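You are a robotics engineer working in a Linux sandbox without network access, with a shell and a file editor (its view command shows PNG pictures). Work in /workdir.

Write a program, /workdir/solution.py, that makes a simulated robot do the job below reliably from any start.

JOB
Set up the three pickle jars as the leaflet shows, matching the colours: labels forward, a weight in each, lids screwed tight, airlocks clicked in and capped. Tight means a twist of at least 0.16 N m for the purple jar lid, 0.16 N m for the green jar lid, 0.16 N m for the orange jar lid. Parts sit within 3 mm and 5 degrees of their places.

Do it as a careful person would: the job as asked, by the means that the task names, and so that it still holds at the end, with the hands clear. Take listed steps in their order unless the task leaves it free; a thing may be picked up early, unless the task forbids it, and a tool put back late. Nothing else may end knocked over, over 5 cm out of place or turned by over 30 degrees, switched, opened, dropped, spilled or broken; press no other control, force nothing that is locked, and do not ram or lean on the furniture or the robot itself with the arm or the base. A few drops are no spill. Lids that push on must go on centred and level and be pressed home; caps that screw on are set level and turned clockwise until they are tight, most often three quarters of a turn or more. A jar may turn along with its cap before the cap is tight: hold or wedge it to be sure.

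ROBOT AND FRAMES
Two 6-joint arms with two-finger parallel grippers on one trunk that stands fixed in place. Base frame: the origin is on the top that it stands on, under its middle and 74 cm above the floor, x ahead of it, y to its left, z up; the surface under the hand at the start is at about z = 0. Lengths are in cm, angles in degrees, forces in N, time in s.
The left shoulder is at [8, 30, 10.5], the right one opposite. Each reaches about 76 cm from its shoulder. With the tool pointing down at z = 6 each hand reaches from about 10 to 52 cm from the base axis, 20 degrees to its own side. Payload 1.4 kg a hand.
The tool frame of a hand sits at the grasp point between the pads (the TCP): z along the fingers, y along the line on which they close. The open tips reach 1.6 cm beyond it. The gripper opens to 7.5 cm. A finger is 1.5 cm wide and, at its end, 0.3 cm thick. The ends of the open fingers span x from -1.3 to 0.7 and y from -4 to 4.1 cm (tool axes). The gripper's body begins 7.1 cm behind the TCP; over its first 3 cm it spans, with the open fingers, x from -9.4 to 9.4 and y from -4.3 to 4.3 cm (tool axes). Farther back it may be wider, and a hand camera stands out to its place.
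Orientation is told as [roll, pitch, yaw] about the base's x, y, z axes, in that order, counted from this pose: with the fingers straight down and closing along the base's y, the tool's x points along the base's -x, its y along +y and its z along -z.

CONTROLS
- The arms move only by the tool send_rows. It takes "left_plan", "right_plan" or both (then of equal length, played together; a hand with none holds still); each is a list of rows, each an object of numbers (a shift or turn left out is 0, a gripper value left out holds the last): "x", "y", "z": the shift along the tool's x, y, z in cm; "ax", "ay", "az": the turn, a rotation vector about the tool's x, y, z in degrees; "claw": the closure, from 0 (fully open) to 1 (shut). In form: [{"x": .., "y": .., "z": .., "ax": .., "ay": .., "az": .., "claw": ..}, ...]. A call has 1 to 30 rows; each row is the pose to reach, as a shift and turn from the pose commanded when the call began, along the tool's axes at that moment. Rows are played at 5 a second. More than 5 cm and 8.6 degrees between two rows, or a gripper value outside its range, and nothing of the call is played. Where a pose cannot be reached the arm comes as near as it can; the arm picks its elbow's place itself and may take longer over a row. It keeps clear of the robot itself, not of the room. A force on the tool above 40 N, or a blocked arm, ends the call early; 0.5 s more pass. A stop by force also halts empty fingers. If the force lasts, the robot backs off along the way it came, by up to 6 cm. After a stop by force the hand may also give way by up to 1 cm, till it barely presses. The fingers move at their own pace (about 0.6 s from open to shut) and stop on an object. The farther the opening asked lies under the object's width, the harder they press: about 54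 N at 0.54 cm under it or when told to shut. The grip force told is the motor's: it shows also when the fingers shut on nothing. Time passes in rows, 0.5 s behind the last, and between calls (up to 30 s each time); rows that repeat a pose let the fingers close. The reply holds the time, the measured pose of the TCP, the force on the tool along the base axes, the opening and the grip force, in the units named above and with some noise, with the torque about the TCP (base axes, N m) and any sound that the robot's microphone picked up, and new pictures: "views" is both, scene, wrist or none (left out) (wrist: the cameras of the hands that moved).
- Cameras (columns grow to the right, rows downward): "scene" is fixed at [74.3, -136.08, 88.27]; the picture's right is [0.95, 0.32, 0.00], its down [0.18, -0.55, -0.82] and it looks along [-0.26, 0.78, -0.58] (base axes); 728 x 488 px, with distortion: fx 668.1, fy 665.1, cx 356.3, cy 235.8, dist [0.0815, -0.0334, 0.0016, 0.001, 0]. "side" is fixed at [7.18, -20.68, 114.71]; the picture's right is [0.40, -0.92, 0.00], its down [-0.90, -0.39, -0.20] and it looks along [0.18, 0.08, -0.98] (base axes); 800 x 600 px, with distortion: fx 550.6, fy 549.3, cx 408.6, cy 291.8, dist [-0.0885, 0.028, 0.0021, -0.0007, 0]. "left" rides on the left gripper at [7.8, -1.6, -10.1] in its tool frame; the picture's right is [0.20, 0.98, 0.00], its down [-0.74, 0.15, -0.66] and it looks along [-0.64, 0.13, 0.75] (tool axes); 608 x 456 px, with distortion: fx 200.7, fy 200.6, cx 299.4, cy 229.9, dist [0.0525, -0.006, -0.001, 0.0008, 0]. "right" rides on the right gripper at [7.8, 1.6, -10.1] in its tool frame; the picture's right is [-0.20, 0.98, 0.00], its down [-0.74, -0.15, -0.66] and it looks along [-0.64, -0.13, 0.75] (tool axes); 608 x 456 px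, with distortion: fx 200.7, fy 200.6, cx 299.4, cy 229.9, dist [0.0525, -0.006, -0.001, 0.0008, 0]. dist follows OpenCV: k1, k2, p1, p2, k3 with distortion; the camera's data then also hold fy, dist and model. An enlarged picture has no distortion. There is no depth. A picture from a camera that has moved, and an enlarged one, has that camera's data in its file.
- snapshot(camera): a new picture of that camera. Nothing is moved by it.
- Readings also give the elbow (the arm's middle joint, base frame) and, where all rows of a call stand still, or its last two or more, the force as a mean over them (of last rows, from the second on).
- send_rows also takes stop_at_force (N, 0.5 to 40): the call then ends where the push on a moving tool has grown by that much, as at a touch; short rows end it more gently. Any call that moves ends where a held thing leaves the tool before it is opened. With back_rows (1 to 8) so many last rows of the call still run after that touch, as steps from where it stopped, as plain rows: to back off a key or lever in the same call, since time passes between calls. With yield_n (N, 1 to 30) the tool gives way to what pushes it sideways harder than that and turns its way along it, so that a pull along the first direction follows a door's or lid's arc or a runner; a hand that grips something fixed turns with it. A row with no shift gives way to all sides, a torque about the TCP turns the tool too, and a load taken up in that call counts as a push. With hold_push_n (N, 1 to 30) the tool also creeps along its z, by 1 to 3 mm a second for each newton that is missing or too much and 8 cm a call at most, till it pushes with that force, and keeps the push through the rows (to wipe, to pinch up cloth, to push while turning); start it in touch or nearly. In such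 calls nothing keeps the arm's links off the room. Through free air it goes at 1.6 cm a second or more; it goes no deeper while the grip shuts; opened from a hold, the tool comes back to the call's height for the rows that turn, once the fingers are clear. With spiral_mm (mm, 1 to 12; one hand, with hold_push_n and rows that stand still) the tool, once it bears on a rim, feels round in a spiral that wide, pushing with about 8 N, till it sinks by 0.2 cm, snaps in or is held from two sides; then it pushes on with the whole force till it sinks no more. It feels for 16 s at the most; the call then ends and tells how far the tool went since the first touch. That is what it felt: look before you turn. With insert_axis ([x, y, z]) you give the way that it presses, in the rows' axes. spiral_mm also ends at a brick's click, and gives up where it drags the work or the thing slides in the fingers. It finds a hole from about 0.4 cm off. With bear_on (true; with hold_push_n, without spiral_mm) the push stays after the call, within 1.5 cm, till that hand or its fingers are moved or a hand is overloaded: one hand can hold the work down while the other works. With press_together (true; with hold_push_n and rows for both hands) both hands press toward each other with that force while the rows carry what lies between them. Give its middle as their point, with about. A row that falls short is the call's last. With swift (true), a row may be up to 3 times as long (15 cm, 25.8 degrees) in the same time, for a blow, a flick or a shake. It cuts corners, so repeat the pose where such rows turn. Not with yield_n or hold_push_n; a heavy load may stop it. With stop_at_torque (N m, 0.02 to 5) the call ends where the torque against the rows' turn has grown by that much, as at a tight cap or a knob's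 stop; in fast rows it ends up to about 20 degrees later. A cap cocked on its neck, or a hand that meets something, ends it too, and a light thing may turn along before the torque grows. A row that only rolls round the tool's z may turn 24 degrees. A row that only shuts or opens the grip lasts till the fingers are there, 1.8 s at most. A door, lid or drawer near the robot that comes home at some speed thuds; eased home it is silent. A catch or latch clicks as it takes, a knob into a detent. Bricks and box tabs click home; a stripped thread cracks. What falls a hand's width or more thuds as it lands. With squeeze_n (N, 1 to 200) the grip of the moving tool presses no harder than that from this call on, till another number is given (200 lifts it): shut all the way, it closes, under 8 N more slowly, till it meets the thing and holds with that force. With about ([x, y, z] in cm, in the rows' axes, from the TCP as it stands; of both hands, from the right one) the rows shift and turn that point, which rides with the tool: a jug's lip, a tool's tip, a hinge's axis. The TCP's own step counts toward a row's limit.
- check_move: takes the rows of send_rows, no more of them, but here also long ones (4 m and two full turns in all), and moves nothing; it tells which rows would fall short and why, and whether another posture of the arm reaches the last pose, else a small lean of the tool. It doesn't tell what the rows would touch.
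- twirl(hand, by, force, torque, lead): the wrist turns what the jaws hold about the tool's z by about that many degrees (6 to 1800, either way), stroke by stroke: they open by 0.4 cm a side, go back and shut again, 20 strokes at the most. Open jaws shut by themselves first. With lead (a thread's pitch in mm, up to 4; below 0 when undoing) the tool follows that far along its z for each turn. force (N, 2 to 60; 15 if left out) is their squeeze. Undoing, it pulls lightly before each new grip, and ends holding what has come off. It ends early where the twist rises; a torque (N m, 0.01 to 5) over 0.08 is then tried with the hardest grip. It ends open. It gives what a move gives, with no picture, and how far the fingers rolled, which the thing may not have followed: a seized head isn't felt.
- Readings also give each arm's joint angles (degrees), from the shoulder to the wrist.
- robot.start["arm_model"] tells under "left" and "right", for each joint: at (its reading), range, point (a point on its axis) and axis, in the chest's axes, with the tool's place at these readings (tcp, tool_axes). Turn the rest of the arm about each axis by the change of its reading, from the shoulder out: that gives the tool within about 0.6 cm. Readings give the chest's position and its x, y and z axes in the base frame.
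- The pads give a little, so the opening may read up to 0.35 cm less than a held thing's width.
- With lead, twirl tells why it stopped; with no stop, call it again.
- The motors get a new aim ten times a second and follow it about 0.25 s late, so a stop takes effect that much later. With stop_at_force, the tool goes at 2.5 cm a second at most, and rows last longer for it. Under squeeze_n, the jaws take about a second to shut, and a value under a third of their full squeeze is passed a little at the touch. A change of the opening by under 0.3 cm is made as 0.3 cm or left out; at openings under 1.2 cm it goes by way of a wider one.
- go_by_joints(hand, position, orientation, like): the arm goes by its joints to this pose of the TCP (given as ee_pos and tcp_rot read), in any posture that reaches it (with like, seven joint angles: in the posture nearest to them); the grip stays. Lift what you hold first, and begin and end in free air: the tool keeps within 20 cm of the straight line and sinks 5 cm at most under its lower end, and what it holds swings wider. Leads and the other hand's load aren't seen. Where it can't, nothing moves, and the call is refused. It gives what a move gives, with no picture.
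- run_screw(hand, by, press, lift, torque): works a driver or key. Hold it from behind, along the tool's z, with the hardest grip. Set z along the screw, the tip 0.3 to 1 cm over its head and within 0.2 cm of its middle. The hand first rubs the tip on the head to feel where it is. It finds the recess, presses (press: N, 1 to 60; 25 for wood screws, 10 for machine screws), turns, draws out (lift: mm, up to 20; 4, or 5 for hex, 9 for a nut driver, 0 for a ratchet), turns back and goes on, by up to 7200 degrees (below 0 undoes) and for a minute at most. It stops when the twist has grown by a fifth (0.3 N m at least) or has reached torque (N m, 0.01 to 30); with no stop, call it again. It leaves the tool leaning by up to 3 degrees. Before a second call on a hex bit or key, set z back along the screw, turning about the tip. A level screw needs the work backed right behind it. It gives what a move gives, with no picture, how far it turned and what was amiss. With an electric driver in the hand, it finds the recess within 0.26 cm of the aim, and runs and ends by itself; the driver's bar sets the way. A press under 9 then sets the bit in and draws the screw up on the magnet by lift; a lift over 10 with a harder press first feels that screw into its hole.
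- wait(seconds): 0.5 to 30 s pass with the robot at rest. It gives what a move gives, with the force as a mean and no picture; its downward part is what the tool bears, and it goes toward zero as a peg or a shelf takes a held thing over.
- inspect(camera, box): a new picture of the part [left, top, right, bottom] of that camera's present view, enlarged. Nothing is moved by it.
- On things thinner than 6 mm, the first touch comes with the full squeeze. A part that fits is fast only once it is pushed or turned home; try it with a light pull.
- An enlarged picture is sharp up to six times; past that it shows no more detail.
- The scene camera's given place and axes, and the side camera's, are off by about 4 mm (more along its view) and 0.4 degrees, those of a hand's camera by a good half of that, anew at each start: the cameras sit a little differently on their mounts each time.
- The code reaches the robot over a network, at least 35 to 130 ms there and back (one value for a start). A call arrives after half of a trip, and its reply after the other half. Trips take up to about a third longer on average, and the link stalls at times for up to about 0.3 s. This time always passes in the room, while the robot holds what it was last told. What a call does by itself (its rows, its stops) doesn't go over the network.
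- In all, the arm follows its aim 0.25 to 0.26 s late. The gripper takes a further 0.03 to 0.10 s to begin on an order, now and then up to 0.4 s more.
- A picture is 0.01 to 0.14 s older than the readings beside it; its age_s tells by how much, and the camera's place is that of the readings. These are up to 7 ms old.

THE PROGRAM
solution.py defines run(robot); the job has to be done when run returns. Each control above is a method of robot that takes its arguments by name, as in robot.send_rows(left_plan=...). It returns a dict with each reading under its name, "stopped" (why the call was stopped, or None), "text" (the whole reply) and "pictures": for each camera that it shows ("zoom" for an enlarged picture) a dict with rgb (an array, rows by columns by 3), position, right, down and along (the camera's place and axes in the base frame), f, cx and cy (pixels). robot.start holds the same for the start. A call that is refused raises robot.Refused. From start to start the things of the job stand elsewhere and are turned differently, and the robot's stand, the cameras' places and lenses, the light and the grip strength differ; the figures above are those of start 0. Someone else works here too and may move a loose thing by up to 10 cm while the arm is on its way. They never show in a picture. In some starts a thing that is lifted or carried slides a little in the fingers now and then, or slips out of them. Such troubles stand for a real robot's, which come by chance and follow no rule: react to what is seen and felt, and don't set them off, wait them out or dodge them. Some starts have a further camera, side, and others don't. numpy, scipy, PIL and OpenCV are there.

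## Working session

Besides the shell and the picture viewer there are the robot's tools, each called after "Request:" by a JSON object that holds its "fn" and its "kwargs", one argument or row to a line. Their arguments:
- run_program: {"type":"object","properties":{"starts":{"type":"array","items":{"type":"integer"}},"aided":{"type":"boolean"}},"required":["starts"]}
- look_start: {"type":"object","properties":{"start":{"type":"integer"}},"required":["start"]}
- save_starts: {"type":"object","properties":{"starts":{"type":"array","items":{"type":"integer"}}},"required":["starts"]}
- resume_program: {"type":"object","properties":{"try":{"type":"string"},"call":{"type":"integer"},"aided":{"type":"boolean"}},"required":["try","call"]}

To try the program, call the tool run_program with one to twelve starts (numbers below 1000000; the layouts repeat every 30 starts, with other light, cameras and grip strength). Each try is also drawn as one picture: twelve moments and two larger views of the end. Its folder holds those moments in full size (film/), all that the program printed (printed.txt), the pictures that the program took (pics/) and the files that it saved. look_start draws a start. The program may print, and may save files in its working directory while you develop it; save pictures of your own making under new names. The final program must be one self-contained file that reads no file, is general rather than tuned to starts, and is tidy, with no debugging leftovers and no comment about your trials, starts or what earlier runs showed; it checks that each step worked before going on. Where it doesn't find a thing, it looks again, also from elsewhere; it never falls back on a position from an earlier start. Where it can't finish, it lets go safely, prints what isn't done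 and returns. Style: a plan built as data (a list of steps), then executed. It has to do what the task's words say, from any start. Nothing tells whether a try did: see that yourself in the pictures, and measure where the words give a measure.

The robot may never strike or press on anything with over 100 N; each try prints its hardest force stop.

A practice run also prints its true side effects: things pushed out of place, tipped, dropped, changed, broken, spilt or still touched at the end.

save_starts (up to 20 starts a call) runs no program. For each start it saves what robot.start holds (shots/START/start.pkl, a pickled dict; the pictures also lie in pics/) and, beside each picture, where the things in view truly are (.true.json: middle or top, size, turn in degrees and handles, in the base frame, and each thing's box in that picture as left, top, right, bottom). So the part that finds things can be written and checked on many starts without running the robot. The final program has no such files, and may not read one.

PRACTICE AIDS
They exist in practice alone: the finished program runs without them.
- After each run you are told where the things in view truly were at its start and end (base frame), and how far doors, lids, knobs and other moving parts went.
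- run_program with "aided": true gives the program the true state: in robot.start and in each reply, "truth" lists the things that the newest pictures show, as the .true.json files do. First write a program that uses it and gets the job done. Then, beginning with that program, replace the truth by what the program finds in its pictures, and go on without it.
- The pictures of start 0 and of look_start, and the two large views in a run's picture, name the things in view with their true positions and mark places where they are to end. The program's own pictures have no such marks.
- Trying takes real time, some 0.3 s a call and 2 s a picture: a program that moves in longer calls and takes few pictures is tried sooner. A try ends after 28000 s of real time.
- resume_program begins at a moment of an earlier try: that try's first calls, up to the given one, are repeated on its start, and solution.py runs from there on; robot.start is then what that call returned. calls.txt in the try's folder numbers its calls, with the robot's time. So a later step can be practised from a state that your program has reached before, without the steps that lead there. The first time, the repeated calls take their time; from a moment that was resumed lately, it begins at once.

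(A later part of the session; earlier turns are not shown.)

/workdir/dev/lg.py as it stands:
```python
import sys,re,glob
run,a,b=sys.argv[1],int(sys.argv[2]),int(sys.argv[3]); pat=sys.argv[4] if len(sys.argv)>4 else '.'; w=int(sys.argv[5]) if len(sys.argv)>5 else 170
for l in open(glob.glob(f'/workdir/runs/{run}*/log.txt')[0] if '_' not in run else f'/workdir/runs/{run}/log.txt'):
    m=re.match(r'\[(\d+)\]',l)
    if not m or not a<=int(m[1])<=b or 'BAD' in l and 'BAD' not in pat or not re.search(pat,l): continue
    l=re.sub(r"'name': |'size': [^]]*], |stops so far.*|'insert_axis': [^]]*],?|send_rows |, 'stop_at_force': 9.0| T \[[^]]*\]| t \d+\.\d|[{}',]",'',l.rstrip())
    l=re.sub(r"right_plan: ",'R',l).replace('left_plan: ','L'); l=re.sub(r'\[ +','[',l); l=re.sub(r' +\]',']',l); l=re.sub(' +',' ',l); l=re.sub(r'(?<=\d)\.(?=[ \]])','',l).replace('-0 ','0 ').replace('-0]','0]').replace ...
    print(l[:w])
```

```bash
cd /workdir && cat src/f_arm.py src/g_planning.py
```

```text
# ---------------------------------------------------------------- driving an arm

GENTLE = 9.0  # the force at which a careful move stops


def rows_to(start, aims):
    return [dict(zip(('x', 'y', 'z', 'ax', 'ay', 'az'), map(float, row))) for row in between(start, np.array(aims))]


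def read_pose(reply, hand):
    pose = frame(reply[f'{hand}_ee_pos'])
    pose[:3, :3] = Rotation.from_euler('xyz', reply[f'{hand}_tcp_rot'], degrees=True).as_matrix()
    return pose @ FINGERS_DOWN


def white_balance(rgb):
    """Channel gains that make the picture's pale parts neutral."""
    pixels = rgb[::3, ::3].reshape(-1, 3) + 1.0
    pixels = pixels[(pixels.max(1) > 60) & (pixels.max(1) < 235)]
    gains = np.ones(3)
    for spread in (0.3, 0.15, 0.08):
        even = pixels * gains
        pale = even[np.ptp(even, axis=1) < spread * even.max(1)]
        if len(pale) > 100:
            gains /= np.median(pale / pale.mean(1, keepdims=True), 0)
    return gains


def zoom_box(view, points, margin=8):
    """The part of a picture, with the picture's proportions, that holds these points."""
    pixels = np.clip(view.pixel(points), 0, view.size)
    share = np.clip(((np.ptp(pixels, axis=0) + 2 * margin) / view.size).max(), 0.17, 1)
    corner = np.clip((pixels.min(0) + pixels.max(0) - share * view.size) / 2, 0, (1 - share) * view.size)
    return [int(value) for value in (*corner, *(corner + share * view.size))]


class FixedCamera:
    def __init__(self, robot, name):
        self.robot, self.name = robot, name
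        self.picture = robot.start['pictures'][name]
        self.balance = white_balance(self.picture['rgb'])
        self.pose = camera_pose(self.picture)

    def look(self, points=None):
        """A view; if points are given, enlarged to their part of the picture."""
        if points is None:
            picture = self.robot.snapshot(camera=self.name)['pictures'][self.name]
        else:
            box = zoom_box(View(self.picture, self.pose, self.balance), points)
            picture = self.robot.inspect(camera=self.name, box=box)['pictures']['zoom']
        return View(picture, self.pose, self.balance)


class Arm:
    """One arm. Its methods take and give true tool poses; its reading is what the motors tell."""

    def __init__(self, robot, hand, calibration):
        self.robot, self.hand, self.calibration = robot, hand, calibration
        self.take(robot.start)
        self.picture = robot.start['pictures'][hand]
        self.balance = white_balance(self.picture['rgb'])
        calibration.mounts[hand] = np.linalg.inv(self.reading) @ camera_pose(self.picture)
        self.held = None
        self.hold = self.first_hold = None  # the held thing's pose in the tool frame: now, and when it was gripped
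        self.calibrated = False
        self.snaps = 0  # how many have been heard
        self.shunned = []  # tool poses from which something has gone wrong

    def take(self, reply):
        self.reading = read_pose(reply, self.hand)
        self.opening = reply[f'{self.hand}_grip_width']
        self.force = np.array(reply[f'{self.hand}_contact_force'])
        self.gripping = reply[f'{self.hand}_finger_force'] > 3

    @property
    def tool(self):
        return self.calibration.tool(self.hand, self.reading)

    @property
    def joints(self):
        return backward(self.hand, self.reading)

    @property
    def load(self):
        """The pose of the held thing."""
        return self.tool @ self.hold

    def pushing(self, force):
        """Options that keep a push straight down through a call."""
        return {'hold_push_n': force, 'insert_axis': (-self.reading[2, :3]).tolist()}

    def send(self, rows, **options):
        """Play rows. Returns why they were stopped, or None."""
        reply = self.robot.send_rows(**{f'{self.hand}_plan': rows}, **options)
        self.take(reply)
        self.snaps += 'snap' in reply['text'].partition('heard:')[2].partition('\n')[0]
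        return reply['stopped'] or ('a pose is out of reach' if 'out of reach' in reply['text'] else None)

    def follow(self, tools, **options):
        """Go through these poses. Returns why the arm stopped short, or None."""
        joints = self.calibration.joints(self.hand, tools, ELBOW_BEND + 8)
        aims = forward(self.hand, np.clip(joints, 1.5 - JOINT_HIGH, JOINT_HIGH - 1.5))
        stopped = None
        while len(aims) and not stopped:
            aims = np.concatenate([line(*pair, 4, 8) for pair in zip([self.reading, *aims], aims)])
            stopped = self.send(rows_to(self.reading, aims[:30]), **options)
            aims = aims[30:]
        return stopped

    def move(self, tool, step=1.0, **options):
        return self.follow(line(self.tool, tool, step), **options)

    def settle(self, tool, tolerance):
        """Go gently to a pose close by, and correct until the readings agree with it."""
        stops = 0
        for _ in range(7):
            way, off = between(self.tool, tool), place(tool) - place(self.tool)
            if stops == 3 or norm(off[:2]) < tolerance and abs(off[2]) < max(tolerance, 0.15) and norm(way[3:]) < 1:
                break
            share = max(0.5, 1 - 0.12 / max(norm(off), 0.01))
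            stops += bool(self.move(self.tool @ frame(share * way[:3], way[3:]), 0.5, stop_at_force=GENTLE))
            self.check_load()
        if norm(place(tool) - place(self.tool)) > tolerance + 0.3:
            raise Trouble(f'the {self.hand} hand is held back')

    def press(self, force):
        self.send([{}] * 6, **self.pushing(force))

    def bear_down(self, most):
        """Press straight down, ever harder, until there is a snap or the force is most; then ease off."""
        start, joints, snaps = self.reading, self.joints, self.snaps
        aim = start
        for force in np.arange(4, 1.8 * most, 2.5):
            aim, before = strained(self.hand, joints, -force * Z), aim
            if self.send(rows_to(before, [aim] * 3)):
                return
            if self.snaps > snaps or self.force[2] > most:
                break
        self.send(rows_to(aim, line(aim, start, 0.3, 1.0)[-30:]))

    def withdraw(self, way):
        """Move off by a shift, also after a push that has left the arm strained."""
        goal = moved(self.tool, way)
        if not self.move(goal) and norm(place(self.tool) - place(goal)) > 0.4:
            self.move(goal)

    def set_opening(self, width):
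        if abs(self.opening - width) > 0.15:
            self.send([{'claw': float(np.clip(1 - width / FULLY_OPEN, 0, 1))}] * 2)

    def grip(self, thing, squeeze, width=None):
        """Shut the fingers, and check that they stop at the thing's width."""
        self.send([{'claw': 1.0}] * 5, squeeze_n=squeeze)
        if abs(self.opening + 0.1 - (width or thing.shape.grip_width)) > 0.4:
            raise Trouble(f'the fingers did not close on the {thing}')

    @property
    def has_lost_load(self):
        return self.held is not None and self.opening < 0.6 * self.held.shape.grip_width

    def check_load(self):
        if self.has_lost_load:
            raise Trouble(f'the {self.held} has slipped out of the fingers')

    def look(self, points=None):
        """A view from the hand's camera; if points are given, enlarged to their part of the picture."""
        if points is None:
            picture = self.robot.snapshot(camera=self.hand)['pictures'][self.hand]
        else:
            whole = View(self.picture, self.calibration.camera(self.hand, self.reading), self.balance)
            picture = self.robot.inspect(camera=self.hand, box=zoom_box(whole, points))['pictures']['zoom']
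        self.reading = camera_pose(picture) @ np.linalg.inv(self.calibration.mounts[self.hand])
        return View(picture, self.calibration.camera(self.hand, self.reading), self.balance)

    def screens(self):
        """Convex point sets that make up the arm."""
        upper, fore, wrist, _ = links(self.hand, backward(self.hand, self.tool))
        hand = (*finger_points(self.opening), grid((-9.8, 0.5), (-4.4, 4.4), (-7.2, -9.3)), rings((3, -9), (3, -19)) - 4.4 * X)
        return [apply(self.tool, points) for points in hand] + [
            apply(wrist, grid((-9, 3), (-3, 3), (-2, 10))), apply(fore, rings((3.5, -3), (3.5, FOREARM + 3))),
            apply(upper, rings((4, -3), (4, UPPER_ARM + 3))), BASES[self.hand] + rings((5, -10.5), (5, 3))]


# ---------------------------------------------------------------- planning

AZIMUTHS = np.arange(0, 360, 10.0)
REGRASP_COST = 3.0
RISE = {'jar': 7.0, 'weight': 4.5, 'lid': 4.0, 'airlock': 4.5, 'cap': 4.0, 'stand': 4.0}
OPENING = {'jar': 7.5, 'weight': 3.6, 'lid': 7.5, 'airlock': 4.5, 'cap': 5.4, 'stand': 6.2}
# Where a finger hooks a thing to drag it: how far behind its middle, how high, and how far the tip goes beyond.
HOOKS = {'weight': (0.7, 2.45, 1.0), 'lid': (0.97, 2.4, 1.0), 'airlock': (0.5, 2.9, 1.8), 'cap': (1.88, 1.6, 1.0)}


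def grasps(thing):
    """The tool poses that can hold a thing, in the thing's frame, and how little each is liked."""
    if thing.kind == 'airlock':
        azimuths, tilts, rolls = grid((180,), np.r_[19:162:7], (0, 180)).T
    else:
        sides = {'jar': (0, 90, 180, 270), 'stand': (0, 180)}.get(thing.kind, (0,))
        azimuths, tilts, rolls = grid(sides, np.r_[{'jar': 10, 'weight': 5}.get(thing.kind, -20):46:5, 48, 51], (0,)).T
    liking = 0.025 * np.abs(tilts - {'jar': 20, 'weight': 22, 'airlock': 70}.get(thing.kind, 15))
    pads = frame(thing.shape.grip_z * Z) @ facing(azimuths, tilts, rolls)
    if thing.kind == 'airlock':
        azimuths, rolls = grid(np.r_[135:226:15], (-90, 90)).T
        pads = np.concatenate([pads, frame(thing.shape.middle * Z) @ facing(azimuths, 90, rolls)])
        liking = np.r_[liking, 5 + 0.025 * np.abs(azimuths - 180)]
    return pads @ frame(-Z), liking


def endwise(grasp):
    """Whether the fingers hold a thing from end to end, as they do an airlock with no room beside it."""
    return np.abs(grasp[..., 2, 1]) > 0.7


def opening_for(thing, grasp):
    return np.where(endwise(grasp), FULLY_OPEN, OPENING[thing.kind])


def blindness(thing):
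    """The extra cost of each grasp for fitting a part: in the hand, a jar is measured by its label."""
    return 12 * (grasps(thing)[0][:, 1, 0] > -0.3) * (thing.kind == 'jar')


def likenesses(thing, pose):
    """The pose and those that look the same."""
    if thing.kind in ('jar', 'stand'):
        return pose[None]
    if not 45 < lean(pose) < 135:
        return pose @ spin(Z, AZIMUTHS)
    return pose @ spin(Z, bearing(pose[2, :2]) + np.arange(-24, 25, 6))


def resting(thing, spots, yaws):
    """The poses, by spot and yaw, of a thing that lies on the table with its middle over the spots."""
    poses = frame(np.pad(spots, ((0, 0), (0, 1)))[:, None], np.outer(yaws, Z))
    if thing.kind == 'airlock':
        return poses @ frame(thing.shape.grip_width / 2 * Z, -90 * Y) @ frame(-thing.shape.middle * Z)
    return poses


def as_balls(points):
    return np.concatenate([points, np.zeros(points.shape[:-1] + (1,))], -1)


def room_round(thing, poses, solids):
    return clearance(as_balls(apply(poses, thing.points(np.eye(4)))), solids)


def hardship(arm, tools, opening, solids, least=0.35, easy=2.0):
    """How awkward each tool pose is: 0 with room all round, infinite out of reach or nearer than least to anything."""
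    stack = tools.reshape(-1, 4, 4)
    if not len(stack):
        return np.zeros(0)
    joints = arm.calibration.joints(arm.hand, stack)
    room = np.minimum(joints - JOINT_LOW, JOINT_HIGH - joints).min(-1)
    cost = np.where(room > min(14 * least, 5), 1.5 * ramp(room, 15, 0) + np.abs(joints[:, 4:]) @ [0.005, 0.003], np.inf)
    for shunned in arm.shunned:
        cost += 2 * (norm(place(stack) - place(shunned)) < 8) * ramp(norm(stack[:, :3, :3] - shunned[:3, :3]).max(1), 0.5, 0)
    able = np.flatnonzero(np.isfinite(cost))
    for some in np.array_split(able, 1 + len(able) // 400) if len(able) else ():
        gap = least_gap(arm, stack[some], joints[some], opening, solids, None, easy)
        cost[some] += np.where(gap < least, np.inf, 4 * ramp(gap, easy, 0) ** 2)
    return cost.reshape(tools.shape[:-2])


def least_gap(arm, tools, joints, opening, solids, load, enough):
    """The gap that arm, hand and load leave. The fingertips may come closer to the table than the rest."""
    own = hand_balls(arm.hand, opening)
    hand = carried(tools, own if load is None else np.vstack([own, as_balls(load)]))
    balls = np.concatenate([hand, arm_balls(arm.hand, joints)], 1)
    over_table = balls[..., 2] - balls[..., 3]
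    over_table[:, np.flatnonzero(own[:, 2] > 0)] *= 3
    from_upper_arm = apply(np.linalg.inv(links(arm.hand, joints)[0]), hand[..., :3])
    from_upper_arm[..., 2] -= np.clip(from_upper_arm[..., 2], 0, UPPER_ARM)
    return np.min([clearance(balls, solids, enough), over_table.min(1),
                   (norm(from_upper_arm) - hand[..., 3] - 4.5).min(1)], 0)


def grasp_costs(arm, thing, poses, solids):
    """How awkward it is to come down on a thing at each of these poses with each grasp."""
    holds, liking = grasps(thing)
    tools = poses[:, None] @ holds
    cost = np.zeros(tools.shape[:2]) + liking + (0 if arm.calibrated else 1.5)
    openings = opening_for(thing, holds)
    for share, opening in itertools.product((0, 1, 0.5), np.unique(openings)):
        able = np.isfinite(cost) & (openings == opening)
        raised = moved(tools[able], share * RISE[thing.kind] * Z)
        cost[able] += hardship(arm, raised, opening, solids) * (1 if share == 0 else 0.3)
    return cost


def placing_costs(arm, thing, poses, solids):
    """The same for bringing the thing there, which takes room for the thing itself."""
    room = room_round(thing, poses, solids)
    return grasp_costs(arm, thing, poses, solids) + np.where(room < 0.3, np.inf, 3 * ramp(room, 3.5, 0))[:, None]


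def taking_cost(thing, solids):
    return min(grasp_costs(arm, thing, likenesses(thing, thing.pose), solids[arm]).min() for arm in solids)


def onward_costs(thing, rests, parking, ending):
    """For each resting pose, the cost of going on from it or from one that looks the same."""
    onward = np.min([(parking[arm] + ending[arm].min(0)).min(1) for arm in parking], 0).reshape(rests.shape[:2])
    if thing.kind in ROUND:
        onward[:] = onward.min(1, keepdims=True)
    return onward.ravel()


@dataclass
class Move:
    """Taking a thing up at one pose and bringing it to another."""
    arm: Arm
    start: np.ndarray
    grasp: np.ndarray
    end: np.ndarray
    cost: float  # of this move and of those that have to follow
    final: bool

    @property
    def tools(self):
        return np.array([self.start, self.end]) @ self.grasp


def cheapest_move(thing, goals, extras, rests, solids):
    """The first move of the easiest way to one of the goals, by way of up to two resting poses; or None.

    There are extra costs by goal and grasp, and each arm has its own solids.
    """
    holds, _ = grasps(thing)
    starts = likenesses(thing, thing.pose)
    taking = {arm: grasp_costs(arm, thing, starts, solids[arm]) for arm in solids}
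    if not any(np.isfinite(costs).any() for costs in taking.values()):
        return None

    def best(ends, costs, final):
        totals = {arm: taking[arm].min(0) + costs[arm].min(0) for arm in solids}
        arm = min(solids, key=lambda arm: totals[arm].min())
        hold = totals[arm].argmin()
        return Move(arm, starts[taking[arm][:, hold].argmin()], holds[hold], ends[costs[arm][:, hold].argmin()],
                    totals[arm][hold], final)

    ending = {arm: placing_costs(arm, thing, goals, solids[arm]) + extras for arm in solids}
    move = best(goals, ending, True)
    least = sum(min(costs.min() for costs in both.values()) for both in (taking, ending))
    if move.cost > least + REGRASP_COST and len(rests):
        parking = {arm: placing_costs(arm, thing, rests.reshape(-1, 4, 4), solids[arm]) for arm in solids}
        for _ in range(2):
            onward = onward_costs(thing, rests, parking, ending) + REGRASP_COST
            ending = {arm: parking[arm] + onward[:, None] for arm in solids}
            move = min(move, best(rests.reshape(-1, 4, 4), ending, False), key=lambda move: move.cost)
    return move if np.isfinite(move.cost) else None


@dataclass
class Drag:
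    """Pulling a thing along the table with the back of a shut finger."""
    arm: Arm
    hook: np.ndarray  # the tool's pose, counted from the spot under the thing's middle
    pull: np.ndarray  # the finger's way in one stroke
    gain: np.ndarray  # the thing's way in one stroke
    tools: np.ndarray  # on the thing, raised over it, and along the stroke
    cost: float


def hooks(thing, heading):
    """Tool poses that hook a thing's far edge or bear on its top, counted from the spot under its middle.

    With them come their costs, and the finger's and the thing's way in one stroke.
    """
    behind, height, beyond = HOOKS[thing.kind]
    out = spin(Z, heading)[:3, 0]
    contact, pull, gain = behind * out, -4 * out, -3.3 * out
    if thing.kind == 'airlock':
        axis = unit(thing.pose[:3, 2] * [1, 1, 0])
        if abs(axis @ out) > 0.85:
            contact, beyond = axis * (3.35 if axis @ out > 0 else -1.05), 1.0
        else:
            contact, pull, gain = contact + axis, -3 * out, -1.7 * unit(out - axis * (axis @ out))
    tilts, rolls, hooked = grid((50, 56, 62, 66, 70, 73), (-90, 90), (1, 0)).T
    offsets = np.outer(np.sign(rolls) * (0.3 + 0.115 * beyond * hooked), Y) + np.outer(beyond * hooked - 1.6, Z)
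    tools = frame(np.outer(hooked, contact) + height * Z) @ facing(heading, tilts, rolls) @ frame(offsets)
    return tools, 0.03 * tilts + 8 * (1 - hooked), pull, gain


def cheapest_drag(thing, solids):
    """The first stroke of the easiest drag toward a place where the thing can be taken up; or None."""
    if thing.kind not in HOOKS or np.isfinite(taking_cost(thing, solids)):
        return None
    drags, spot = [], thing.middle * [1, 1, 0]
    for arm, turn in itertools.product(solids, range(-60, 61, 10)):
        way = spot - BASES[arm.hand]
        choices, costs, pull, gain = hooks(thing, bearing(way) + turn)
        tools = moved(choices[:, None], spot + 0.4 * Z + np.outer((0, 0, 0.5, 1), pull))
        tools[:, 1] = turned(tools[:, 1], np.degrees(3.1) * np.cross(way, Z) / norm(way) ** 2, BASES[arm.hand])
        raised = [solid.at(frame(0.8 * Z)) for solid in solids[arm]]
        costs += hardship(arm, tools, 0, raised, least=0.2) @ [1, 0.3, 0.15, 0.15]
        if np.isfinite(costs.min()):
            poses = moved(thing.pose, np.outer(np.arange(1, 9), gain))
            free = np.minimum.accumulate(room_round(thing, poses, solids[arm])) > 0.3
            taking = [grasp_costs(arm, thing, likenesses(thing, pose), solids[arm]).min() for pose in poses[free]]
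            nearer = norm(way) - norm(way + gain)
            onward = np.min(taking + np.arange(len(taking)), initial=30 - 3 * nearer if free[0] and nearer > 0.5 else np.inf)
            drags.append(Drag(arm, choices[costs.argmin()], pull, gain, tools[costs.argmin()], costs.min() + onward))
    return min((drag for drag in drags if np.isfinite(drag.cost)), key=lambda drag: drag.cost, default=None)


def within_limits(arm, tools):
    """The poses, or those near them that the arm can take."""
    joints = np.clip(arm.calibration.joints(arm.hand, tools, JOINT_LOW[2] + 3), JOINT_LOW + 3, JOINT_HIGH - 3)
    return arm.calibration.tool(arm.hand, forward(arm.hand, joints))


def sweep(arm, start, end, parts):
    """Poses between two, swinging round the arm's base and about the vertical, so that a load stays upright."""
    ends = moved(np.array([start, end]), -BASES[arm.hand])
    headings = bearing(place(ends))
    ends = spin(-Z, headings) @ ends
    twists = wrapped(bearing(ends[:, :3, 1]) - 90)
    first, last = spin(-Z, twists) @ frame(-place(ends)) @ ends
    share = np.c_[1 - parts, parts]
    tools = frame(share @ place(ends), np.outer(share @ twists, Z)) @ first @ frame(turn=np.outer(parts, between(first, last)[3:]))
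    return moved(spin(Z, share @ headings) @ tools, BASES[arm.hand])


def leg(arm, start, end):
    """Poses from one to another: in a sweep if there is a load and the joints allow, else straight by the joints."""
    first, last = backward(arm.hand, start), backward(arm.hand, end)
    count = math.ceil(max(np.abs(last - first).max() / 5, norm(place(end) - place(start)) / 2, 1))
    for _ in range(2):
        parts = np.linspace(0, 1, count + 1)
        tools = forward(arm.hand, np.linspace(first, last, count + 1))
        if arm.held:
            swept = sweep(arm, start, end, parts)
            joints = arm.calibration.joints(arm.hand, swept[1:-1])
            if ((joints > JOINT_LOW + 2) & (joints < JOINT_HIGH - 2)).all() and (np.abs(np.diff(joints, axis=0)) < 20).all():
                tools = swept
        steps = between(tools[:-1], tools[1:])
        count = math.ceil(count * max(norm(steps[:, :3]).max() / 2.8, norm(steps[:, 3:]).max() / 7, 1))
    return tools[1:]


def route(arm, goal, solids, random):
    """The best of several ways from where the tool is to a goal, or None."""
    start = arm.tool
    load = arm.held.points(arm.hold) if arm.held else None

    def gaps(tools):
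        return least_gap(arm, tools, backward(arm.hand, tools), arm.opening, solids, load, 3.0)

    def rate(*stops):
        """By how much a way through these poses comes too near to anything, its cost, and its poses."""
        tools = np.concatenate([leg(arm, *pair) for pair in zip(stops, stops[1:])])
        gap = gaps(tools)
        if gap.min() < min(0.8, end_gaps.min() - 0.2) or (gap < 0).sum() > 2:
            return np.inf, np.inf, tools
        cost = 0.03 * len(tools) + 0.5 * (ramp(gap, 3, 0) ** 2).sum()
        if arm.held:
            leaning = lean(tools @ arm.hold).max() - lean(ends @ arm.hold).max()
            cost += 0.1 * place(tools)[:, 2].max() + 0.05 * leaning
            if arm.held.kind == 'jar' and leaning > 12:
                return np.inf, np.inf, tools
        wanted = np.minimum(1.5, (end_gaps + 0.25 * norm(place(tools)[:, None] - place(ends))).min(1) - 0.15)
        return np.maximum(wanted - gap, 0).sum(), cost, tools

    def above(tool, z):
        return within_limits(arm, moved(tool, max(0, z - place(tool)[2]) * Z))

    def beside(tool):
        tilted = tool @ spin(Y, 0 if arm.held and arm.held.kind == 'jar' else random.normal(0, 8))
        return within_limits(arm, moved(swung(tilted, random.normal(0, 15)), random.normal(3 * Z, random.uniform(2, 8))))

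    ends = np.array([start, goal])
    end_gaps, height = gaps(ends), place(ends)[:, 2].max()
    ways = [rate(start, goal)] + [rate(start, above(start, height + more), above(goal, height + more), goal)
                                  for more in (0.5, 3, 6, 10, 15, 22)]
    trees = [[[start]], [[goal]]]  # the clear ways that have been found from either end
    for count in range(600):
        if min(way[0] for way in ways) <= 0.01 * count:
            break
        own, others = trees[count % 2], trees[1 - count % 2]
        path = own[random.integers(len(own))]
        path = path + [beside(path[-1])]
        if rate(*path[-2:])[0] < 0.1 + 0.005 * count:
            own.append(path)
            stops = path + others[random.integers(len(others))][::-1]
            ways.append(rate(*(stops[::-1] if count % 2 else stops)))
    _, cost, tools = min(ways, key=lambda way: 10 * way[0] + way[1])
    return tools if np.isfinite(cost) else None
```

```bash
cd /workdir/dev && python lg.py 029_start19 225 275 '^(?!.*(identify|inspect|snapshot))' 220 2>/dev/null | head -90
```

```text
[225] m purple jar ok q 0.64 vis 1.00 moved [-0.1 0 -0.2 0 0 0.1] at [40.15 -36.13 4.52] lean 0.0 err [0.15 -0.03 -0.18] tilt 0 yaw 58.0 58 right labels [0.8 -1 -1 -0.7]
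[226] R1 pos [40.25 -36.52 12.92] F [2.6 -0.1 1.0] w 7.46 0.1
[227] m purple jar ok q 0.64 vis 1.00 moved [0 0 -0.1 -0.1 0 -0.2] at [40.17 -36.1 4.56] lean 0.1 err [0.17 0 -0.14] tilt 0 yaw 58.0 58 right labels [0.8 -1 -1 -1]
[228] R13 pos [40.39 -36.54 6.87] F [-0.6 0.5 0.7] w 7.46 0.0
[229] R1 pos [40.35 -36.45 6.53] F [-0.4 0.2 0.7] w 7.46 0.0
[230] R1 pos [40.29 -36.46 6.04] F [0.3 -0.5 1.2] w 7.46 0.1
[231] R5 squeeze_n: 50 pos [40.28 -36.51 6.01] F [-0.95 0.34 0.06] w 5.59 52.3
[232] R3 pos [40.22 -36.49 8.67] F [0.8 -0.4 -4.7] w 5.59 52.3
[233] held purple jar NO q 0.60 vis 0.94 moved [0.2 -0.1 0 -0.2 -0.3 -0.6] at [40.22 -35.99 7.22] lean 0.2 err [0.22 0.11 -0.08] tilt 1 yaw 58.0 58 right labels [0.8 -1 -1 -1]
[233] == put_down right arr(1 4 4)
[234] R18 pos [39.48 -35.85 9.38] F [1.5 -0.6 -2.5] w 5.59 52.0
[235] held purple jar NO q 0.54 vis 0.93 moved [0.1 -0.1 0.1 -0.3 -0.2 -0.5] at [39.9 -36 7.9] lean 0.4 err [0.2 0 0] tilt 2 yaw -30.0 -30 right labels [0.8 -1 -1 -1]
[236] R5 pos [39.55 -35.99 7.27] F [-0.5 1.0 -1.9] w 5.59 52.5
[237] R1 pos [39.52 -35.87 6.92] F [0.1 -0.6 -2.7] w 5.59 51.6
[238] R6 hold_push_n: 2 pos [39.62 -35.93 6.5] F [0.42 -0.04 -1.72] w 5.59 52.1
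[239] R2 pos [39.74 -35.97 6.57] F [-0.75 0.48 -0.64] w 7.28 0.0
[240] R7 pos [39.89 -35.93 13.55] F [-0.1 -0.7 -1.6] w 7.28 0.1
[241] ~ jar of cabbage [39.7 -36.0 7.9] -> [39.7 -35.4 4.7] yaw -30.0 -30.0 tilt 0
[241] m purple jar ok q 0.62 vis 1.00 moved [-0.3 0.2 -0.2 -0.1 0 0.5] at [39.8 -35.66 4.53] lean 0.1 err [0.1 -0.26 -0.17] tilt 0 yaw -30.0 -29 right labels [0.8 -1 -1 -1]
[243] == pick purple jar@[39.8 -35.66 4] Move(right cost 3.2 final to [26.4 -1.98 3] tilts [19.9 20])
[244] R2 pos [39.88 -35.93 13.58] F [0.2 -0.17 -0.43] w 7.28 0.1
[245] R23 pos [39.76 -36.15 13.07] F [2.8 -0.1 0.5] w 7.28 0.0
[246] m purple jar ok q 1.03 vis 1.00 moved [0 0.2 -0.1 0 0 -0.5] at [39.88 -35.48 4.57] lean 0.1 err [0.18 -0.08 -0.13] tilt 0 yaw -30.0 -30 right labels [2 -1 -1 -1]
[247] R1 pos [40.06 -35.99 13.05] F [1.9 -0.4 0.2] w 7.28 0.1
[248] m purple jar ok q 1.02 vis 1.00 moved [-0.1 0.1 -0.1 0 0 0.2] at [39.87 -35.39 4.6] lean 0.1 err [0.17 0.01 -0.1] tilt 0 yaw -30.0 -30 right labels [2 -1 -1 -1]
[249] R13 pos [40.07 -35.69 6.84] F [0.1 -0.3 0.9] w 7.28 0.0
[250] R2 pos [40.05 -35.7 6.07] F [0.9 0.4 1.7] w 7.28 0.0
[251] R5 squeeze_n: 50 pos [40.03 -35.68 6.02] F [-1.83 0.31 1.23] w 5.59 52.1
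[252] R4 pos [39.94 -35.65 8.65] F [-0.2 0.6 -4.1] w 5.59 51.5
[253] held purple jar ok q 0.96 vis 0.94 moved [0.1 0.2 0 0 0 -0.1] at [39.93 -35.24 7.19] lean 0.2 err [0.23 0.16 -0.01] tilt 0 yaw -30.0 -30 right labels [2 -1 -1 -1]
[254] R30 pos [40.85 -35.85 15.17] F [-1.6 -0.6 -1.5] w 0.0 38.9 STOP stopped in row 4 (right hand): the held thing left the tool; the commanded pose is now the measured one stopped in row 4 (right hand): the held thing 
[254] !! put_in the purple jar has slipped out of the fingers
[254] == recover
[255] wait seconds: 0.5 pos [40.86 -35.85 15.17] F [-2.03 0.49 -1.55] w 0.0 39.3
[256] wait seconds: 0.5 pos [40.86 -35.85 15.18] F [-1.81 0.72 -0.81] w 0.0 39.6
[257] R2 pos [40.86 -35.85 15.19] F [-0.59 0.18 -0.25] w 1.61 0.1
[257] == search
[258] ~ jar of cabbage [39.7 -35.4 7.2] -> [43.7 -30.2 2.8] yaw -30.0 -33.0 tilt 90
[268] == put_in jar purple
[271] m purple jar NO q 0.29 vis 0.77 moved [0.6 0.6 -0.1 0 0 0.4] at [42.59 -31.21 4.63] lean 0.0 err [-1.11 -1.01 1.83] tilt 90 yaw -33.0 56 side labels [0 0 0 -1]
[272] m purple jar ok q 0.38 vis 0.72 moved [0.1 0.5 0 0 0 -0.2] at [42.37 -31.67 4.65] lean 0.1 err [-1.33 -1.47 1.85] tilt 90 yaw -33.0 56 scene labels [-0.4 0 0 -1]
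[273] R27 pos [35.52 -27.19 11.25] F [0.5 0.2 2.1] w 1.61 0.1
[274] m purple jar NO q 0.30 vis 0.91 moved [0 0 0.5 0 0 4.8] at [42.34 -31.68 5.18] lean 0.1 err [-1.36 -1.48 2.38] tilt 90 yaw -33.0 61 right labels [-0.4 0 0 -1]
[275] R8 pos [39.1 -25.42 11.86] F [-2.3 -2.0 -1.4] w 1.61 0.0
```

View /workdir/runs/029_start19/film.png

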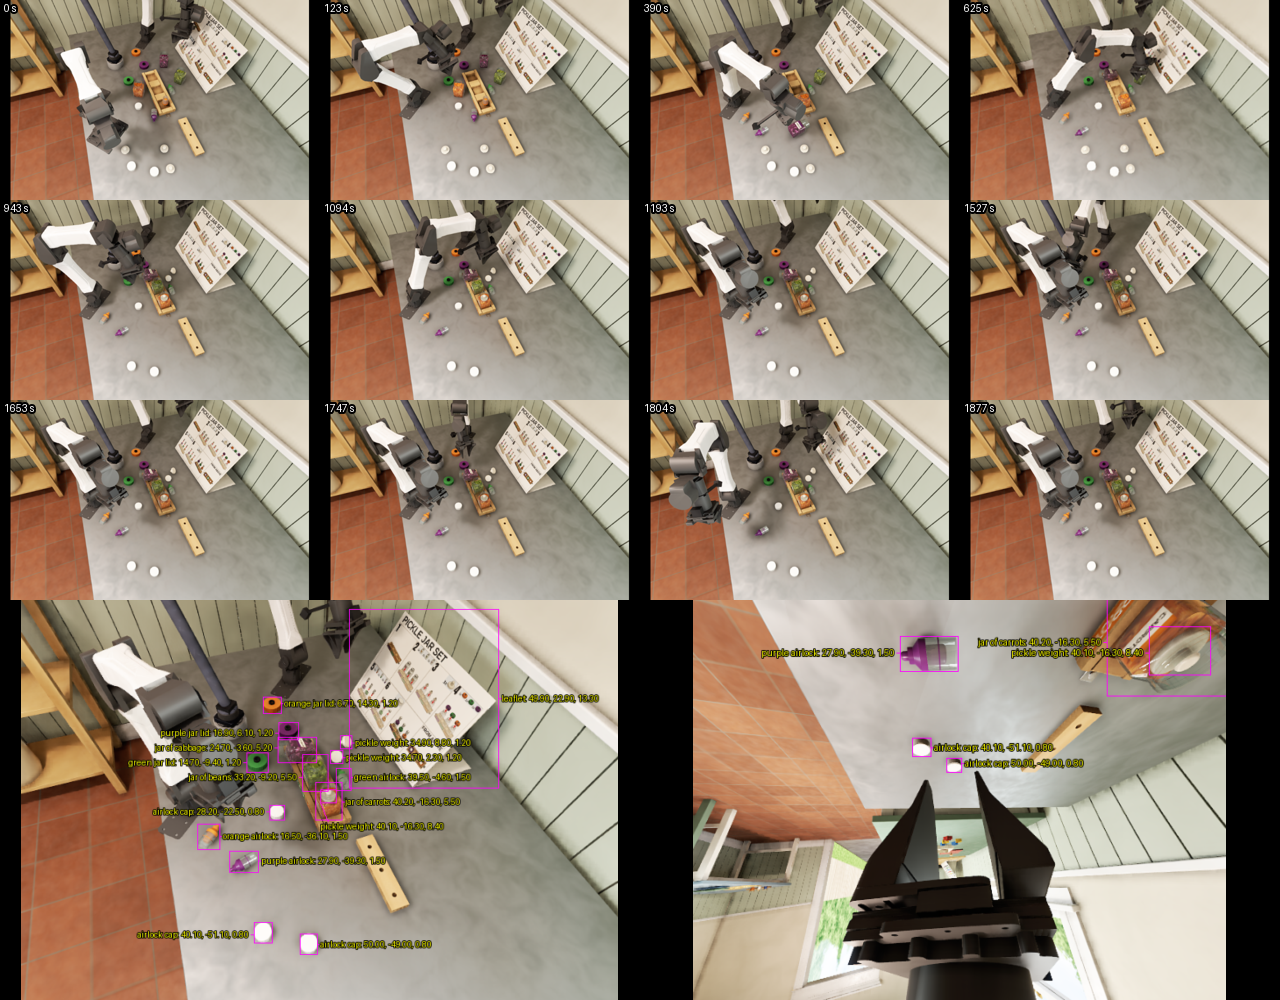

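```bash
cd /workdir/dev && python lg.py 029_start19 258 520 '(purple jar|cabbage|weight|==|!!|SINK|STOP)' 200 2>/dev/null | grep -v 'identify.*NO' | grep -v 'm weight ok.*side' | cut -c1-190 | head -110
```

```text
[258] ~ jar of cabbage [39.7 -35.4 7.2] -> [43.7 -30.2 2.8] yaw -30.0 -33.0 tilt 90
[259] identify purple jar ok q 0.32 vis 0.65 [0.3 0.35 0 0 0 0 0] moved [-0.6 -1.3 0 0 0 11] at [43.7 -31.93 4.69] lean 0.0 err [0 -1.73 1.89] tilt 90 yaw -33.0 56 merit -0.02
[263] identify purple jar ok q 0.39 vis 0.72 [0.22 0.42 0.24 0.11 0 0 0] moved [1.1 -0.4 0 0 0 -1.5] at [42.45 -31.46 4.71] lean 0.0 err [-1.25 -1.26 1.91] tilt 90 yaw -33.0 59 merit -0.02
[264] identify purple jar ok q 0.35 vis 0.69 [0.12 0.35 0.65 0.15 0 0 0] moved [0.6 -0.2 0 0 0 -1.6] at [42.12 -31.5 4.72] lean 0.0 err [-1.58 -1.3 1.92] tilt 90 yaw -33.0 43 merit -0.09
[268] identify purple jar ok q 0.47 vis 0.97 [0.53 0.42 0.16 0 0 0 0.06] moved [-0.6 -0.2 -0.2 0 0 -4] at [42.72 -32.01 4.5] lean 0.0 err [-0.98 -1.81 1.7] tilt 90 yaw -33.0 56 merit 0.17
[268] == put_in jar purple
[271] m purple jar NO q 0.29 vis 0.77 moved [0.6 0.6 -0.1 0 0 0.4] at [42.59 -31.21 4.63] lean 0.0 err [-1.11 -1.01 1.83] tilt 90 yaw -33.0 56 side labels [0 0 0 -1]
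[272] m purple jar ok q 0.38 vis 0.72 moved [0.1 0.5 0 0 0 -0.2] at [42.37 -31.67 4.65] lean 0.1 err [-1.33 -1.47 1.85] tilt 90 yaw -33.0 56 scene labels [-0.4 0 0 -1]
[274] m purple jar NO q 0.30 vis 0.91 moved [0 0 0.5 0 0 4.8] at [42.34 -31.68 5.18] lean 0.1 err [-1.36 -1.48 2.38] tilt 90 yaw -33.0 61 right labels [-0.4 0 0 -1]
[276] m purple jar ok q 0.35 vis 0.90 moved [-1.5 -3.5 0.2 0 0 1] at [44.45 -34.89 4.94] lean 0.0 err [0.75 -4.69 2.14] tilt 90 yaw -33.0 57 right labels [-0.4 -0.6 -0.9 -1]
[279] m purple jar ok q 0.42 vis 0.96 moved [1.4 3.3 -0.3 0 0 8.3] at [42.42 -31.95 4.38] lean 0.0 err [-1.28 -1.75 1.58] tilt 90 yaw -33.0 65 right labels [-0.4 -0.6 -0.9 -1]
[279] == pick purple jar@[42.42 -31.95 4] Move(right cost 6.8 via to [40 -36 0] tilts [20.04 20])
[282] m purple jar ok q 0.43 vis 1.00 moved [1.7 0 0 0 0 -7.6] at [43.11 -30.44 4.67] lean 0.0 err [-0.59 -0.24 1.87] tilt 90 yaw -33.0 58 right labels [-0.4 -0.6 -0.9 -1]
[285] m purple jar NO q 0.33 vis 0.15 moved [0 -0.1 0 0 0 -0.9] at [43.21 -30.5 4.71] lean 0.0 err [-0.49 -0.3 1.91] tilt 90 yaw -33.0 57 side labels [-0.2 -0.3 -0.4 -0.5]
[286] m purple jar ok q 0.34 vis 0.64 moved [-0.2 0.3 0 0 0 3.1] at [42.74 -30.43 4.71] lean 0.0 err [-0.96 -0.23 1.91] tilt 90 yaw -33.0 61 scene labels [-0.4 -0.3 -0.4 -0.6]
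[288] m purple jar NO q 0.32 vis 1.00 moved [-1.8 -1.6 0.1 0 0 -2.8] at [43.28 -32.76 4.77] lean 0.0 err [-0.42 -2.56 1.97] tilt 90 yaw -33.0 58 right labels [-0.4 -0.3 -0.4 -0.6]
[290] m purple jar ok q 0.41 vis 1.00 moved [1.2 -0.8 1.1 0 0 -6.4] at [44.03 -29.77 5.76] lean 0.0 err [0.33 0.43 2.96] tilt 90 yaw -33.0 54 right labels [-0.4 -0.3 -0.4 1.4]
[290] == pick purple jar@[44.03 -29.77 4] Move(right cost 3.0 final to [26.4 -1.98 3] tilts [20.02 20])
[293] m purple jar ok q 0.47 vis 1.00 moved [0.3 -2.6 -0.1 0 0 2] at [42.75 -32.04 4.56] lean 0.1 err [-0.95 -1.84 1.76] tilt 90 yaw -33.0 -34 right labels [1 -0.4 -0.3 -0.4]
[295] == pick purple jar@[42.75 -32.04 4] Move(right cost 3.1 final to [26.4 -1.98 3] tilts [20.06 20])
[297] m purple jar ok q 0.49 vis 1.00 moved [0.1 0 -0.3 0 0 -1.4] at [42.81 -32.07 4.44] lean 0.1 err [-0.89 -1.87 1.64] tilt 90 yaw -33.0 -35 right labels [-0.3 -0.2 -0.1 -0.2]
[300] m purple jar NO q 0.00 vis 0.00 moved [0 0 0 0 0 0] at [42.81 -32.07 4.7] lean 0.1 err [-0.89 -1.87 1.9] tilt 90 yaw -33.0 -35 side labels [-0.3 -0.2 -0.1 -0.2]
[301] m purple jar ok q 0.37 vis 0.66 moved [-0.3 0.1 0 0 0 1.3] at [42.6 -31.83 4.68] lean 0.0 err [-1.1 -1.63 1.88] tilt 90 yaw -33.0 -34 scene labels [-0.3 -0.5 -0.1 -0.2]
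[303] m purple jar NO q 0.33 vis 1.00 moved [-0.5 0.1 0.5 0 0 5] at [42.22 -31.5 5.23] lean 0.0 err [-1.48 -1.3 2.43] tilt 90 yaw -33.0 -29 right labels [-0.3 -0.5 -0.1 -0.2]
[305] m purple jar ok q 0.41 vis 1.00 moved [0.1 -0.1 -0.2 0 0 4] at [42.61 -31.95 4.5] lean 0.0 err [-1.09 -1.75 1.7] tilt 90 yaw -33.0 -30 right labels [-1 -0.5 -0.1 -0.2]
[308] m purple jar ok q 0.38 vis 0.97 moved [-0.4 3.1 1.1 0 0 -0.9] at [43.82 -29.11 5.77] lean 0.1 err [0.12 1.09 2.97] tilt 90 yaw -33.0 -31 right labels [-1 -0.5 -0.1 -1]
[311] m purple jar ok q 0.36 vis 1.00 moved [0.3 -3.3 0 0 0 6] at [42.42 -32.07 4.7] lean 0.1 err [-1.28 -1.87 1.9] tilt 90 yaw -33.0 -25 right labels [-1 -0.5 -0.1 -1]
[311] == pick purple jar@[42.42 -32.07 4] Move(right cost 4.4 final to [26.4 -1.98 3] tilts [9.97 10])
[314] m purple jar ok q 0.44 vis 1.00 moved [0.5 1.3 -0.6 0 0 -8.2] at [41.41 -33.07 4.13] lean 0.1 err [-2.29 -2.87 1.33] tilt 90 yaw -33.0 147 right labels [0.3 -1 -1 -0.5]
[317] m purple jar NO q 0.23 vis 0.38 moved [-0.5 0.5 0 0 0 -2.2] at [41.56 -33.76 4.7] lean 0.1 err [-2.14 -3.56 1.9] tilt 90 yaw -33.0 145 side labels [0.2 -0.5 -0.5 -0.3]
[318] m purple jar NO q 0.30 vis 0.52 moved [0 -0.5 0 0 0 -1.3] at [41.7 -32.7 4.7] lean 0.1 err [-2 -2.5 1.9] tilt 90 yaw -33.0 146 scene labels [0.2 -0.5 -0.5 -0.3]
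[320] m purple jar NO q 0.31 vis 1.00 moved [0.1 -1.7 0.5 0 0 -0.3] at [42.23 -31.61 5.18] lean 0.1 err [-1.47 -1.41 2.38] tilt 90 yaw -33.0 147 right labels [0.2 -0.5 -0.5 -0.3]
[322] m purple jar ok q 0.42 vis 1.00 moved [-0.5 -1.7 -0.1 0 0 1.2] at [42.74 -31.94 4.59] lean 0.1 err [-0.96 -1.74 1.79] tilt 90 yaw -33.0 148 right labels [0.2 -0.5 -1 -0.3]
[325] m purple jar NO q 0.32 vis 1.00 moved [0 0.1 0.8 0 0 0.3] at [42.69 -32.01 5.5] lean 0.1 err [-1.01 -1.81 2.7] tilt 90 yaw -33.0 149 right labels [0.2 -0.5 -1 -0.3]
[328] m purple jar ok q 0.39 vis 1.00 moved [0.1 0.2 -0.2 0 0 2.4] at [42.54 -32.05 4.55] lean 0.0 err [-1.16 -1.85 1.75] tilt 90 yaw -33.0 151 right labels [0.2 -0.5 -1 -0.3]
[328] == pick purple jar@[42.54 -32.05 4] Move(right cost 5.1 final to [26.4 -1.98 3] tilts [10.02 10])
[331] m purple jar ok q 0.35 vis 1.00 moved [0.2 1 0.5 0 0 -3.7] at [41.88 -32.79 5.24] lean 0.0 err [-1.82 -2.59 2.44] tilt 90 yaw -33.0 147 right labels [1.1 -0.5 -1 -0.3]
[333] m purple jar ok q 0.48 vis 1.00 moved [0 0.2 0.2 0 0 -0.8] at [41.74 -32.92 4.87] lean 0.0 err [-1.96 -2.72 2.07] tilt 90 yaw -33.0 146 right labels [2 -0.5 -1 -0.3]
[340] ~ jar of cabbage [43.7 -30.2 2.8] -> [43.5 -30.2 5.3] yaw -33.0 -34.0 tilt 90
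[340] held purple jar NO q 0.54 vis 0.94 moved [0 -1.4 0.9 -13.8 0.3 0.6] at [41.8 -32.71 8.24] lean 13.6 err [-1.7 -2.51 2.94] tilt 90 yaw -34.0 147 right labels [2 -0.5 -1 -0.3]
[344] ~ jar of cabbage [43.5 -30.2 5.3] -> [23.9 -4.6 6.8] yaw -34.0 135.0 tilt 91
[344] held purple jar ok q 0.60 vis 0.94 moved [0.1 -1.6 -0.3 -24.5 0.4 0.2] at [26.82 -1.78 8.4] lean 24.4 err [2.92 2.82 1.6] tilt 91 yaw 135.0 -45 right labels [2 -0.5 -1 -0.3]
[353] ~ jar of cabbage [23.9 -4.6 6.8] -> [24.7 -4.1 5.4] yaw 135.0 135.0 tilt 85
[353] held purple jar NO q 0.40 vis 0.89 moved [-0.2 1.9 -1.5 6.5 0.1 -0.4] at [27.59 -0.6 6.44] lean 7.1 err [2.89 3.5 1.04] tilt 85 yaw 135.0 -45 right labels [1.3 -0.5 -1 -0.3]
[362] ~ jar of cabbage [24.7 -4.1 5.4] -> [24.3 -4.1 5.4] yaw 135.0 135.0 tilt 83
[362] held purple jar NO q 0.40 vis 0.89 moved [-0.4 0.2 -1.2 -3.1 0.7 -0.7] at [26.41 -1.18 6.66] lean 3.4 err [2.11 2.92 1.26] tilt 83 yaw 135.0 -45 right labels [0.5 -0.5 -1 -0.3]
[376] SINK purple jar True [0.22 0.6 0.65]
[379] ~ jar of cabbage [24.3 -4.1 5.4] -> [24.6 -3.5 5.2] yaw 135.0 135.0 tilt 65
[379] m purple jar ok q 0.35 vis 1.00 moved [0 -0.3 -0.1 1.5 -0.3 0.1] at [26.02 -2.3 5.44] lean 1.5 err [1.42 1.2 0.24] tilt 65 yaw 135.0 -45 right labels [-0.5 -0.5 -1 -0.3]
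[379] == put_in jar green
[390] == pick green jar@[41.99 3.82 4.01] Move(right cost 7.1 via to [40 -36 0] tilts [24.99 25])
[400] == put_down right arr(1 4 4)
[414] == pick green jar@[39.76 -36.12 4] Move(right cost 3.2 final to [33.46 -9.11 3] tilts [20.11 20])
[437] SINK green jar True [0.09 0.11 0.01]
[440] == put_in weight orange
[443] == pick weight@[55.95 -45.05 1] Move(right cost 2.8 final to [40.54 -16.17 10.7] tilts [20 20])
[446] m weight ok q 0.80 vis 1.00 moved [-0.1 0 0 0 0 0] at [55.85 -45.05 1.21] lean 0.0 err [0.15 -0.15 0.01] tilt 0 yaw -132.0 -20 right
[448] m weight ok q 0.76 vis 1.00 moved [0 0 -0.1 -0.1 0 0] at [55.81 -45.05 1.17] lean 0.1 err [0.11 -0.15 -0.03] tilt 0 yaw -132.0 -20 right
[454] held weight ok q 0.80 vis 0.66 moved [0 -0.1 0 -0.2 0.6 0] at [55.84 -45.08 4.09] lean 0.5 err [0.04 -0.08 -0.21] tilt 0 yaw -132.0 -20 right
[456] held weight ok q 0.82 vis 0.66 moved [-0.1 0 0 -0.2 2 0] at [40.39 -16.12 13.46] lean 2.8 err [0.19 0.08 -0.14] tilt 0 yaw -97.0 15 right
[459] held weight ok q 0.78 vis 0.66 moved [0 0 0 -0.2 -0.2 0] at [40.38 -16.36 12.05] lean 0.6 err [0.18 0.04 -0.15] tilt 3 yaw -97.0 15 right
[463] held weight ok q 0.78 vis 0.65 moved [0 0 0 -0.2 -1.5 0.1] at [40.52 -16.25 12.1] lean 1.8 err [0.12 0.15 -0.1] tilt 3 yaw -97.0 15 right
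[466] SINK weight True [-0.18 -0.06 0.08]
[469] ~ pickle weight [40.4 -16.4 12.2] -> [40.1 -16.3 8.4] yaw -97.0 -97.0 tilt 0
[469] m weight ok q 0.66 vis 1.00 moved [-0.1 -0.2 -0.1 -0.8 0 0] at [40.34 -16.32 8.28] lean 0.9 err [0.24 -0.02 -0.12] tilt 0 yaw -97.0 -45 right
[469] == put_in weight purple
[472] == pick weight@[50.02 -37.77 1] Move(right cost 2.8 final to [26.4 -2.06 10.7] tilts [20 20])
[475] m weight ok q 0.77 vis 1.00 moved [0 -0.2 -0.2 0 0 0] at [49.98 -37.94 1.05] lean 0.0 err [0.08 -0.04 -0.15] tilt 0 yaw 172.0 -10 right
[476] m weight ok q 0.75 vis 1.00 moved [0 0 -0.1 -0.1 0 0] at [49.94 -37.92 1.11] lean 0.1 err [0.04 -0.02 -0.09] tilt 0 yaw 172.0 -10 right
[481] held weight ok q 0.79 vis 0.65 moved [0 -0.1 -0.1 -0.4 -0.3 0.1] at [49.92 -38 3.69] lean 0.5 err [0.02 -0.1 -0.11] tilt 0 yaw 172.0 -10 right
[483] held weight ok q 0.84 vis 0.65 moved [-0.1 0 0 0 1.4 -0.1] at [26.08 -2.27 13.5] lean 1.5 err [0.38 0.13 0.1] tilt 1 yaw -123.0 55 right
[487] held weight ok q 0.85 vis 0.66 moved [0 0 -0.1 0.3 1.6 0] at [26.53 -2.03 12.1] lean 1.5 err [0.43 0.17 0] tilt 1 yaw -123.0 55 right
[490] held weight ok q 0.85 vis 0.65 moved [0 0 0 0.1 -1 0] at [26.45 -2.08 12.1] lean 0.8 err [0.35 0.12 0.1] tilt 2 yaw -123.0 55 right
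[500] SINK weight True [-0.31 -0.4 0.49]
[504] ~ jar of cabbage [24.6 -3.5 5.2] -> [24.7 -3.6 5.2] yaw 135.0 135.0 tilt 65
[504] ~ pickle weight [26.1 -2.2 12.0] -> [28.7 0.2 7.1] yaw -123.0 -120.0 tilt 27
[504] m weight NO q 0.42 vis 1.00 moved [0 -0.6 -0.4 0.3 1.5 0] at [25.97 -2.53 8.04] lean 1.5 err [-2.73 -2.73 0.94] tilt 27 yaw -120.0 -45 right
[506] ~ pickle weight [28.7 0.2 7.1] -> [31.0 3.6 1.2] yaw -120.0 49.0 tilt 127
[506] m weight NO q 0.50 vis 1.00 moved [-0.6 -1 -0.6 -0.5 4.4 0] at [25.35 -2.37 7.82] lean 4.5 err [-5.65 -5.97 6.62] tilt 127 yaw 49.0 -45 right
[508] m weight NO q 0.39 vis 1.00 moved [0.3 -0.8 -0.5 2 -1.2 0] at [26.03 -2.85 7.88] lean 2.3 err [-4.97 -6.45 6.68] tilt 127 yaw 49.0 -45 right
[510] m weight NO q 0.40 vis 1.00 moved [0.3 -0.3 -0.7 -1 0.7 0] at [26.36 -2.49 7.7] lean 1.3 err [-4.64 -6.09 6.5] tilt 127 yaw 49.0 -45 right
[510] == lose weight@[26.39 -2.06 8.2]
[510] !! lose the weight is no longer where it was
[510] !! put_in the weight is no longer where it was
[510] == recover
[512] == search
[515] identify weight ok q 0.10 vis 1.00 [0.11 0.09] moved [-0.4 0.4 0 0 0 0] at [13.95 47.38 1.23] lean 0.0 err [-17.05 43.78 0.03] tilt 127 yaw 49.0 0 merit -0.32
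[517] identify weight ok q 0.13 vis 1.00 [0.18 0] moved [-0.2 0.4 0 0 0 0] at [33.78 1.84 1.23] lean 0.0 err [2.78 -1.76 0.03] tilt 127 yaw 49.0 0 merit -0.36
[518] identify weight ok q 0.06 vis 1.00 [0.09 0] moved [0.1 0.3 0 0 0 0] at [18.15 -49.52 1.22] lean 0.0 err [-15.85 -3.52 0.02] tilt 0 yaw -119.0 0 merit -0.39
[520] identify weight ok q 0.07 vis 1.00 [0.1 0] moved [0.1 0.3 0 0 0 0] at [19.31 -50.68 1.22] lean 0.0 err [-14.69 -4.68 0.02] tilt 0 yaw -119.0 0 merit -0.39
```

```bash
cd /workdir/dev && grep -n -i "force" ../runs/029_start11/log.txt | grep -v "stop_at" | cut -c1-420 | head -8; echo; grep -h "left the tool" ../runs/02[789]_*/log.txt | cut -c1-150
```

```text
115:[91] send_rows {'right_plan': 13} t 107.3 pos [22.49, -43.99, 23.01] F [0.2, 5.7, 2.4] T [-0.79, 0.18, 0.06] w 7.45 0.1 STOP stopped in row 12 (right hand): the force on the tool passed its limit at 62 N (the readings are from after the stop); the commanded pose is now the measured one stops so far: 1, the hardest at 62 N stopped in row 12 (right hand): the force on the tool passed its limit at 62 N (the readings

[896] send_rows {'right_plan': 30} t 1331.5 pos [43.85, -57.08, 19.66] F [-0.6, -0.3, 0.3] T [0.03, 0.01, 0.0] w 1.31 0.0 STOP stopped in row 8 (right
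[1013] send_rows {'right_plan': 18} t 1587.1 pos [52.06, -15.11, 10.77] F [-2.6, -1.6, -0.9] T [0.05, -0.01, -0.01] w 2.15 0.0 STOP stopped in row 4 (
[254] send_rows {'right_plan': 30} t 378.5 pos [40.85, -35.85, 15.17] F [-1.6, -0.6, -1.5] T [0.02, -0.02, 0.02] w 0.0 38.9 STOP stopped in row 4 (rig
```

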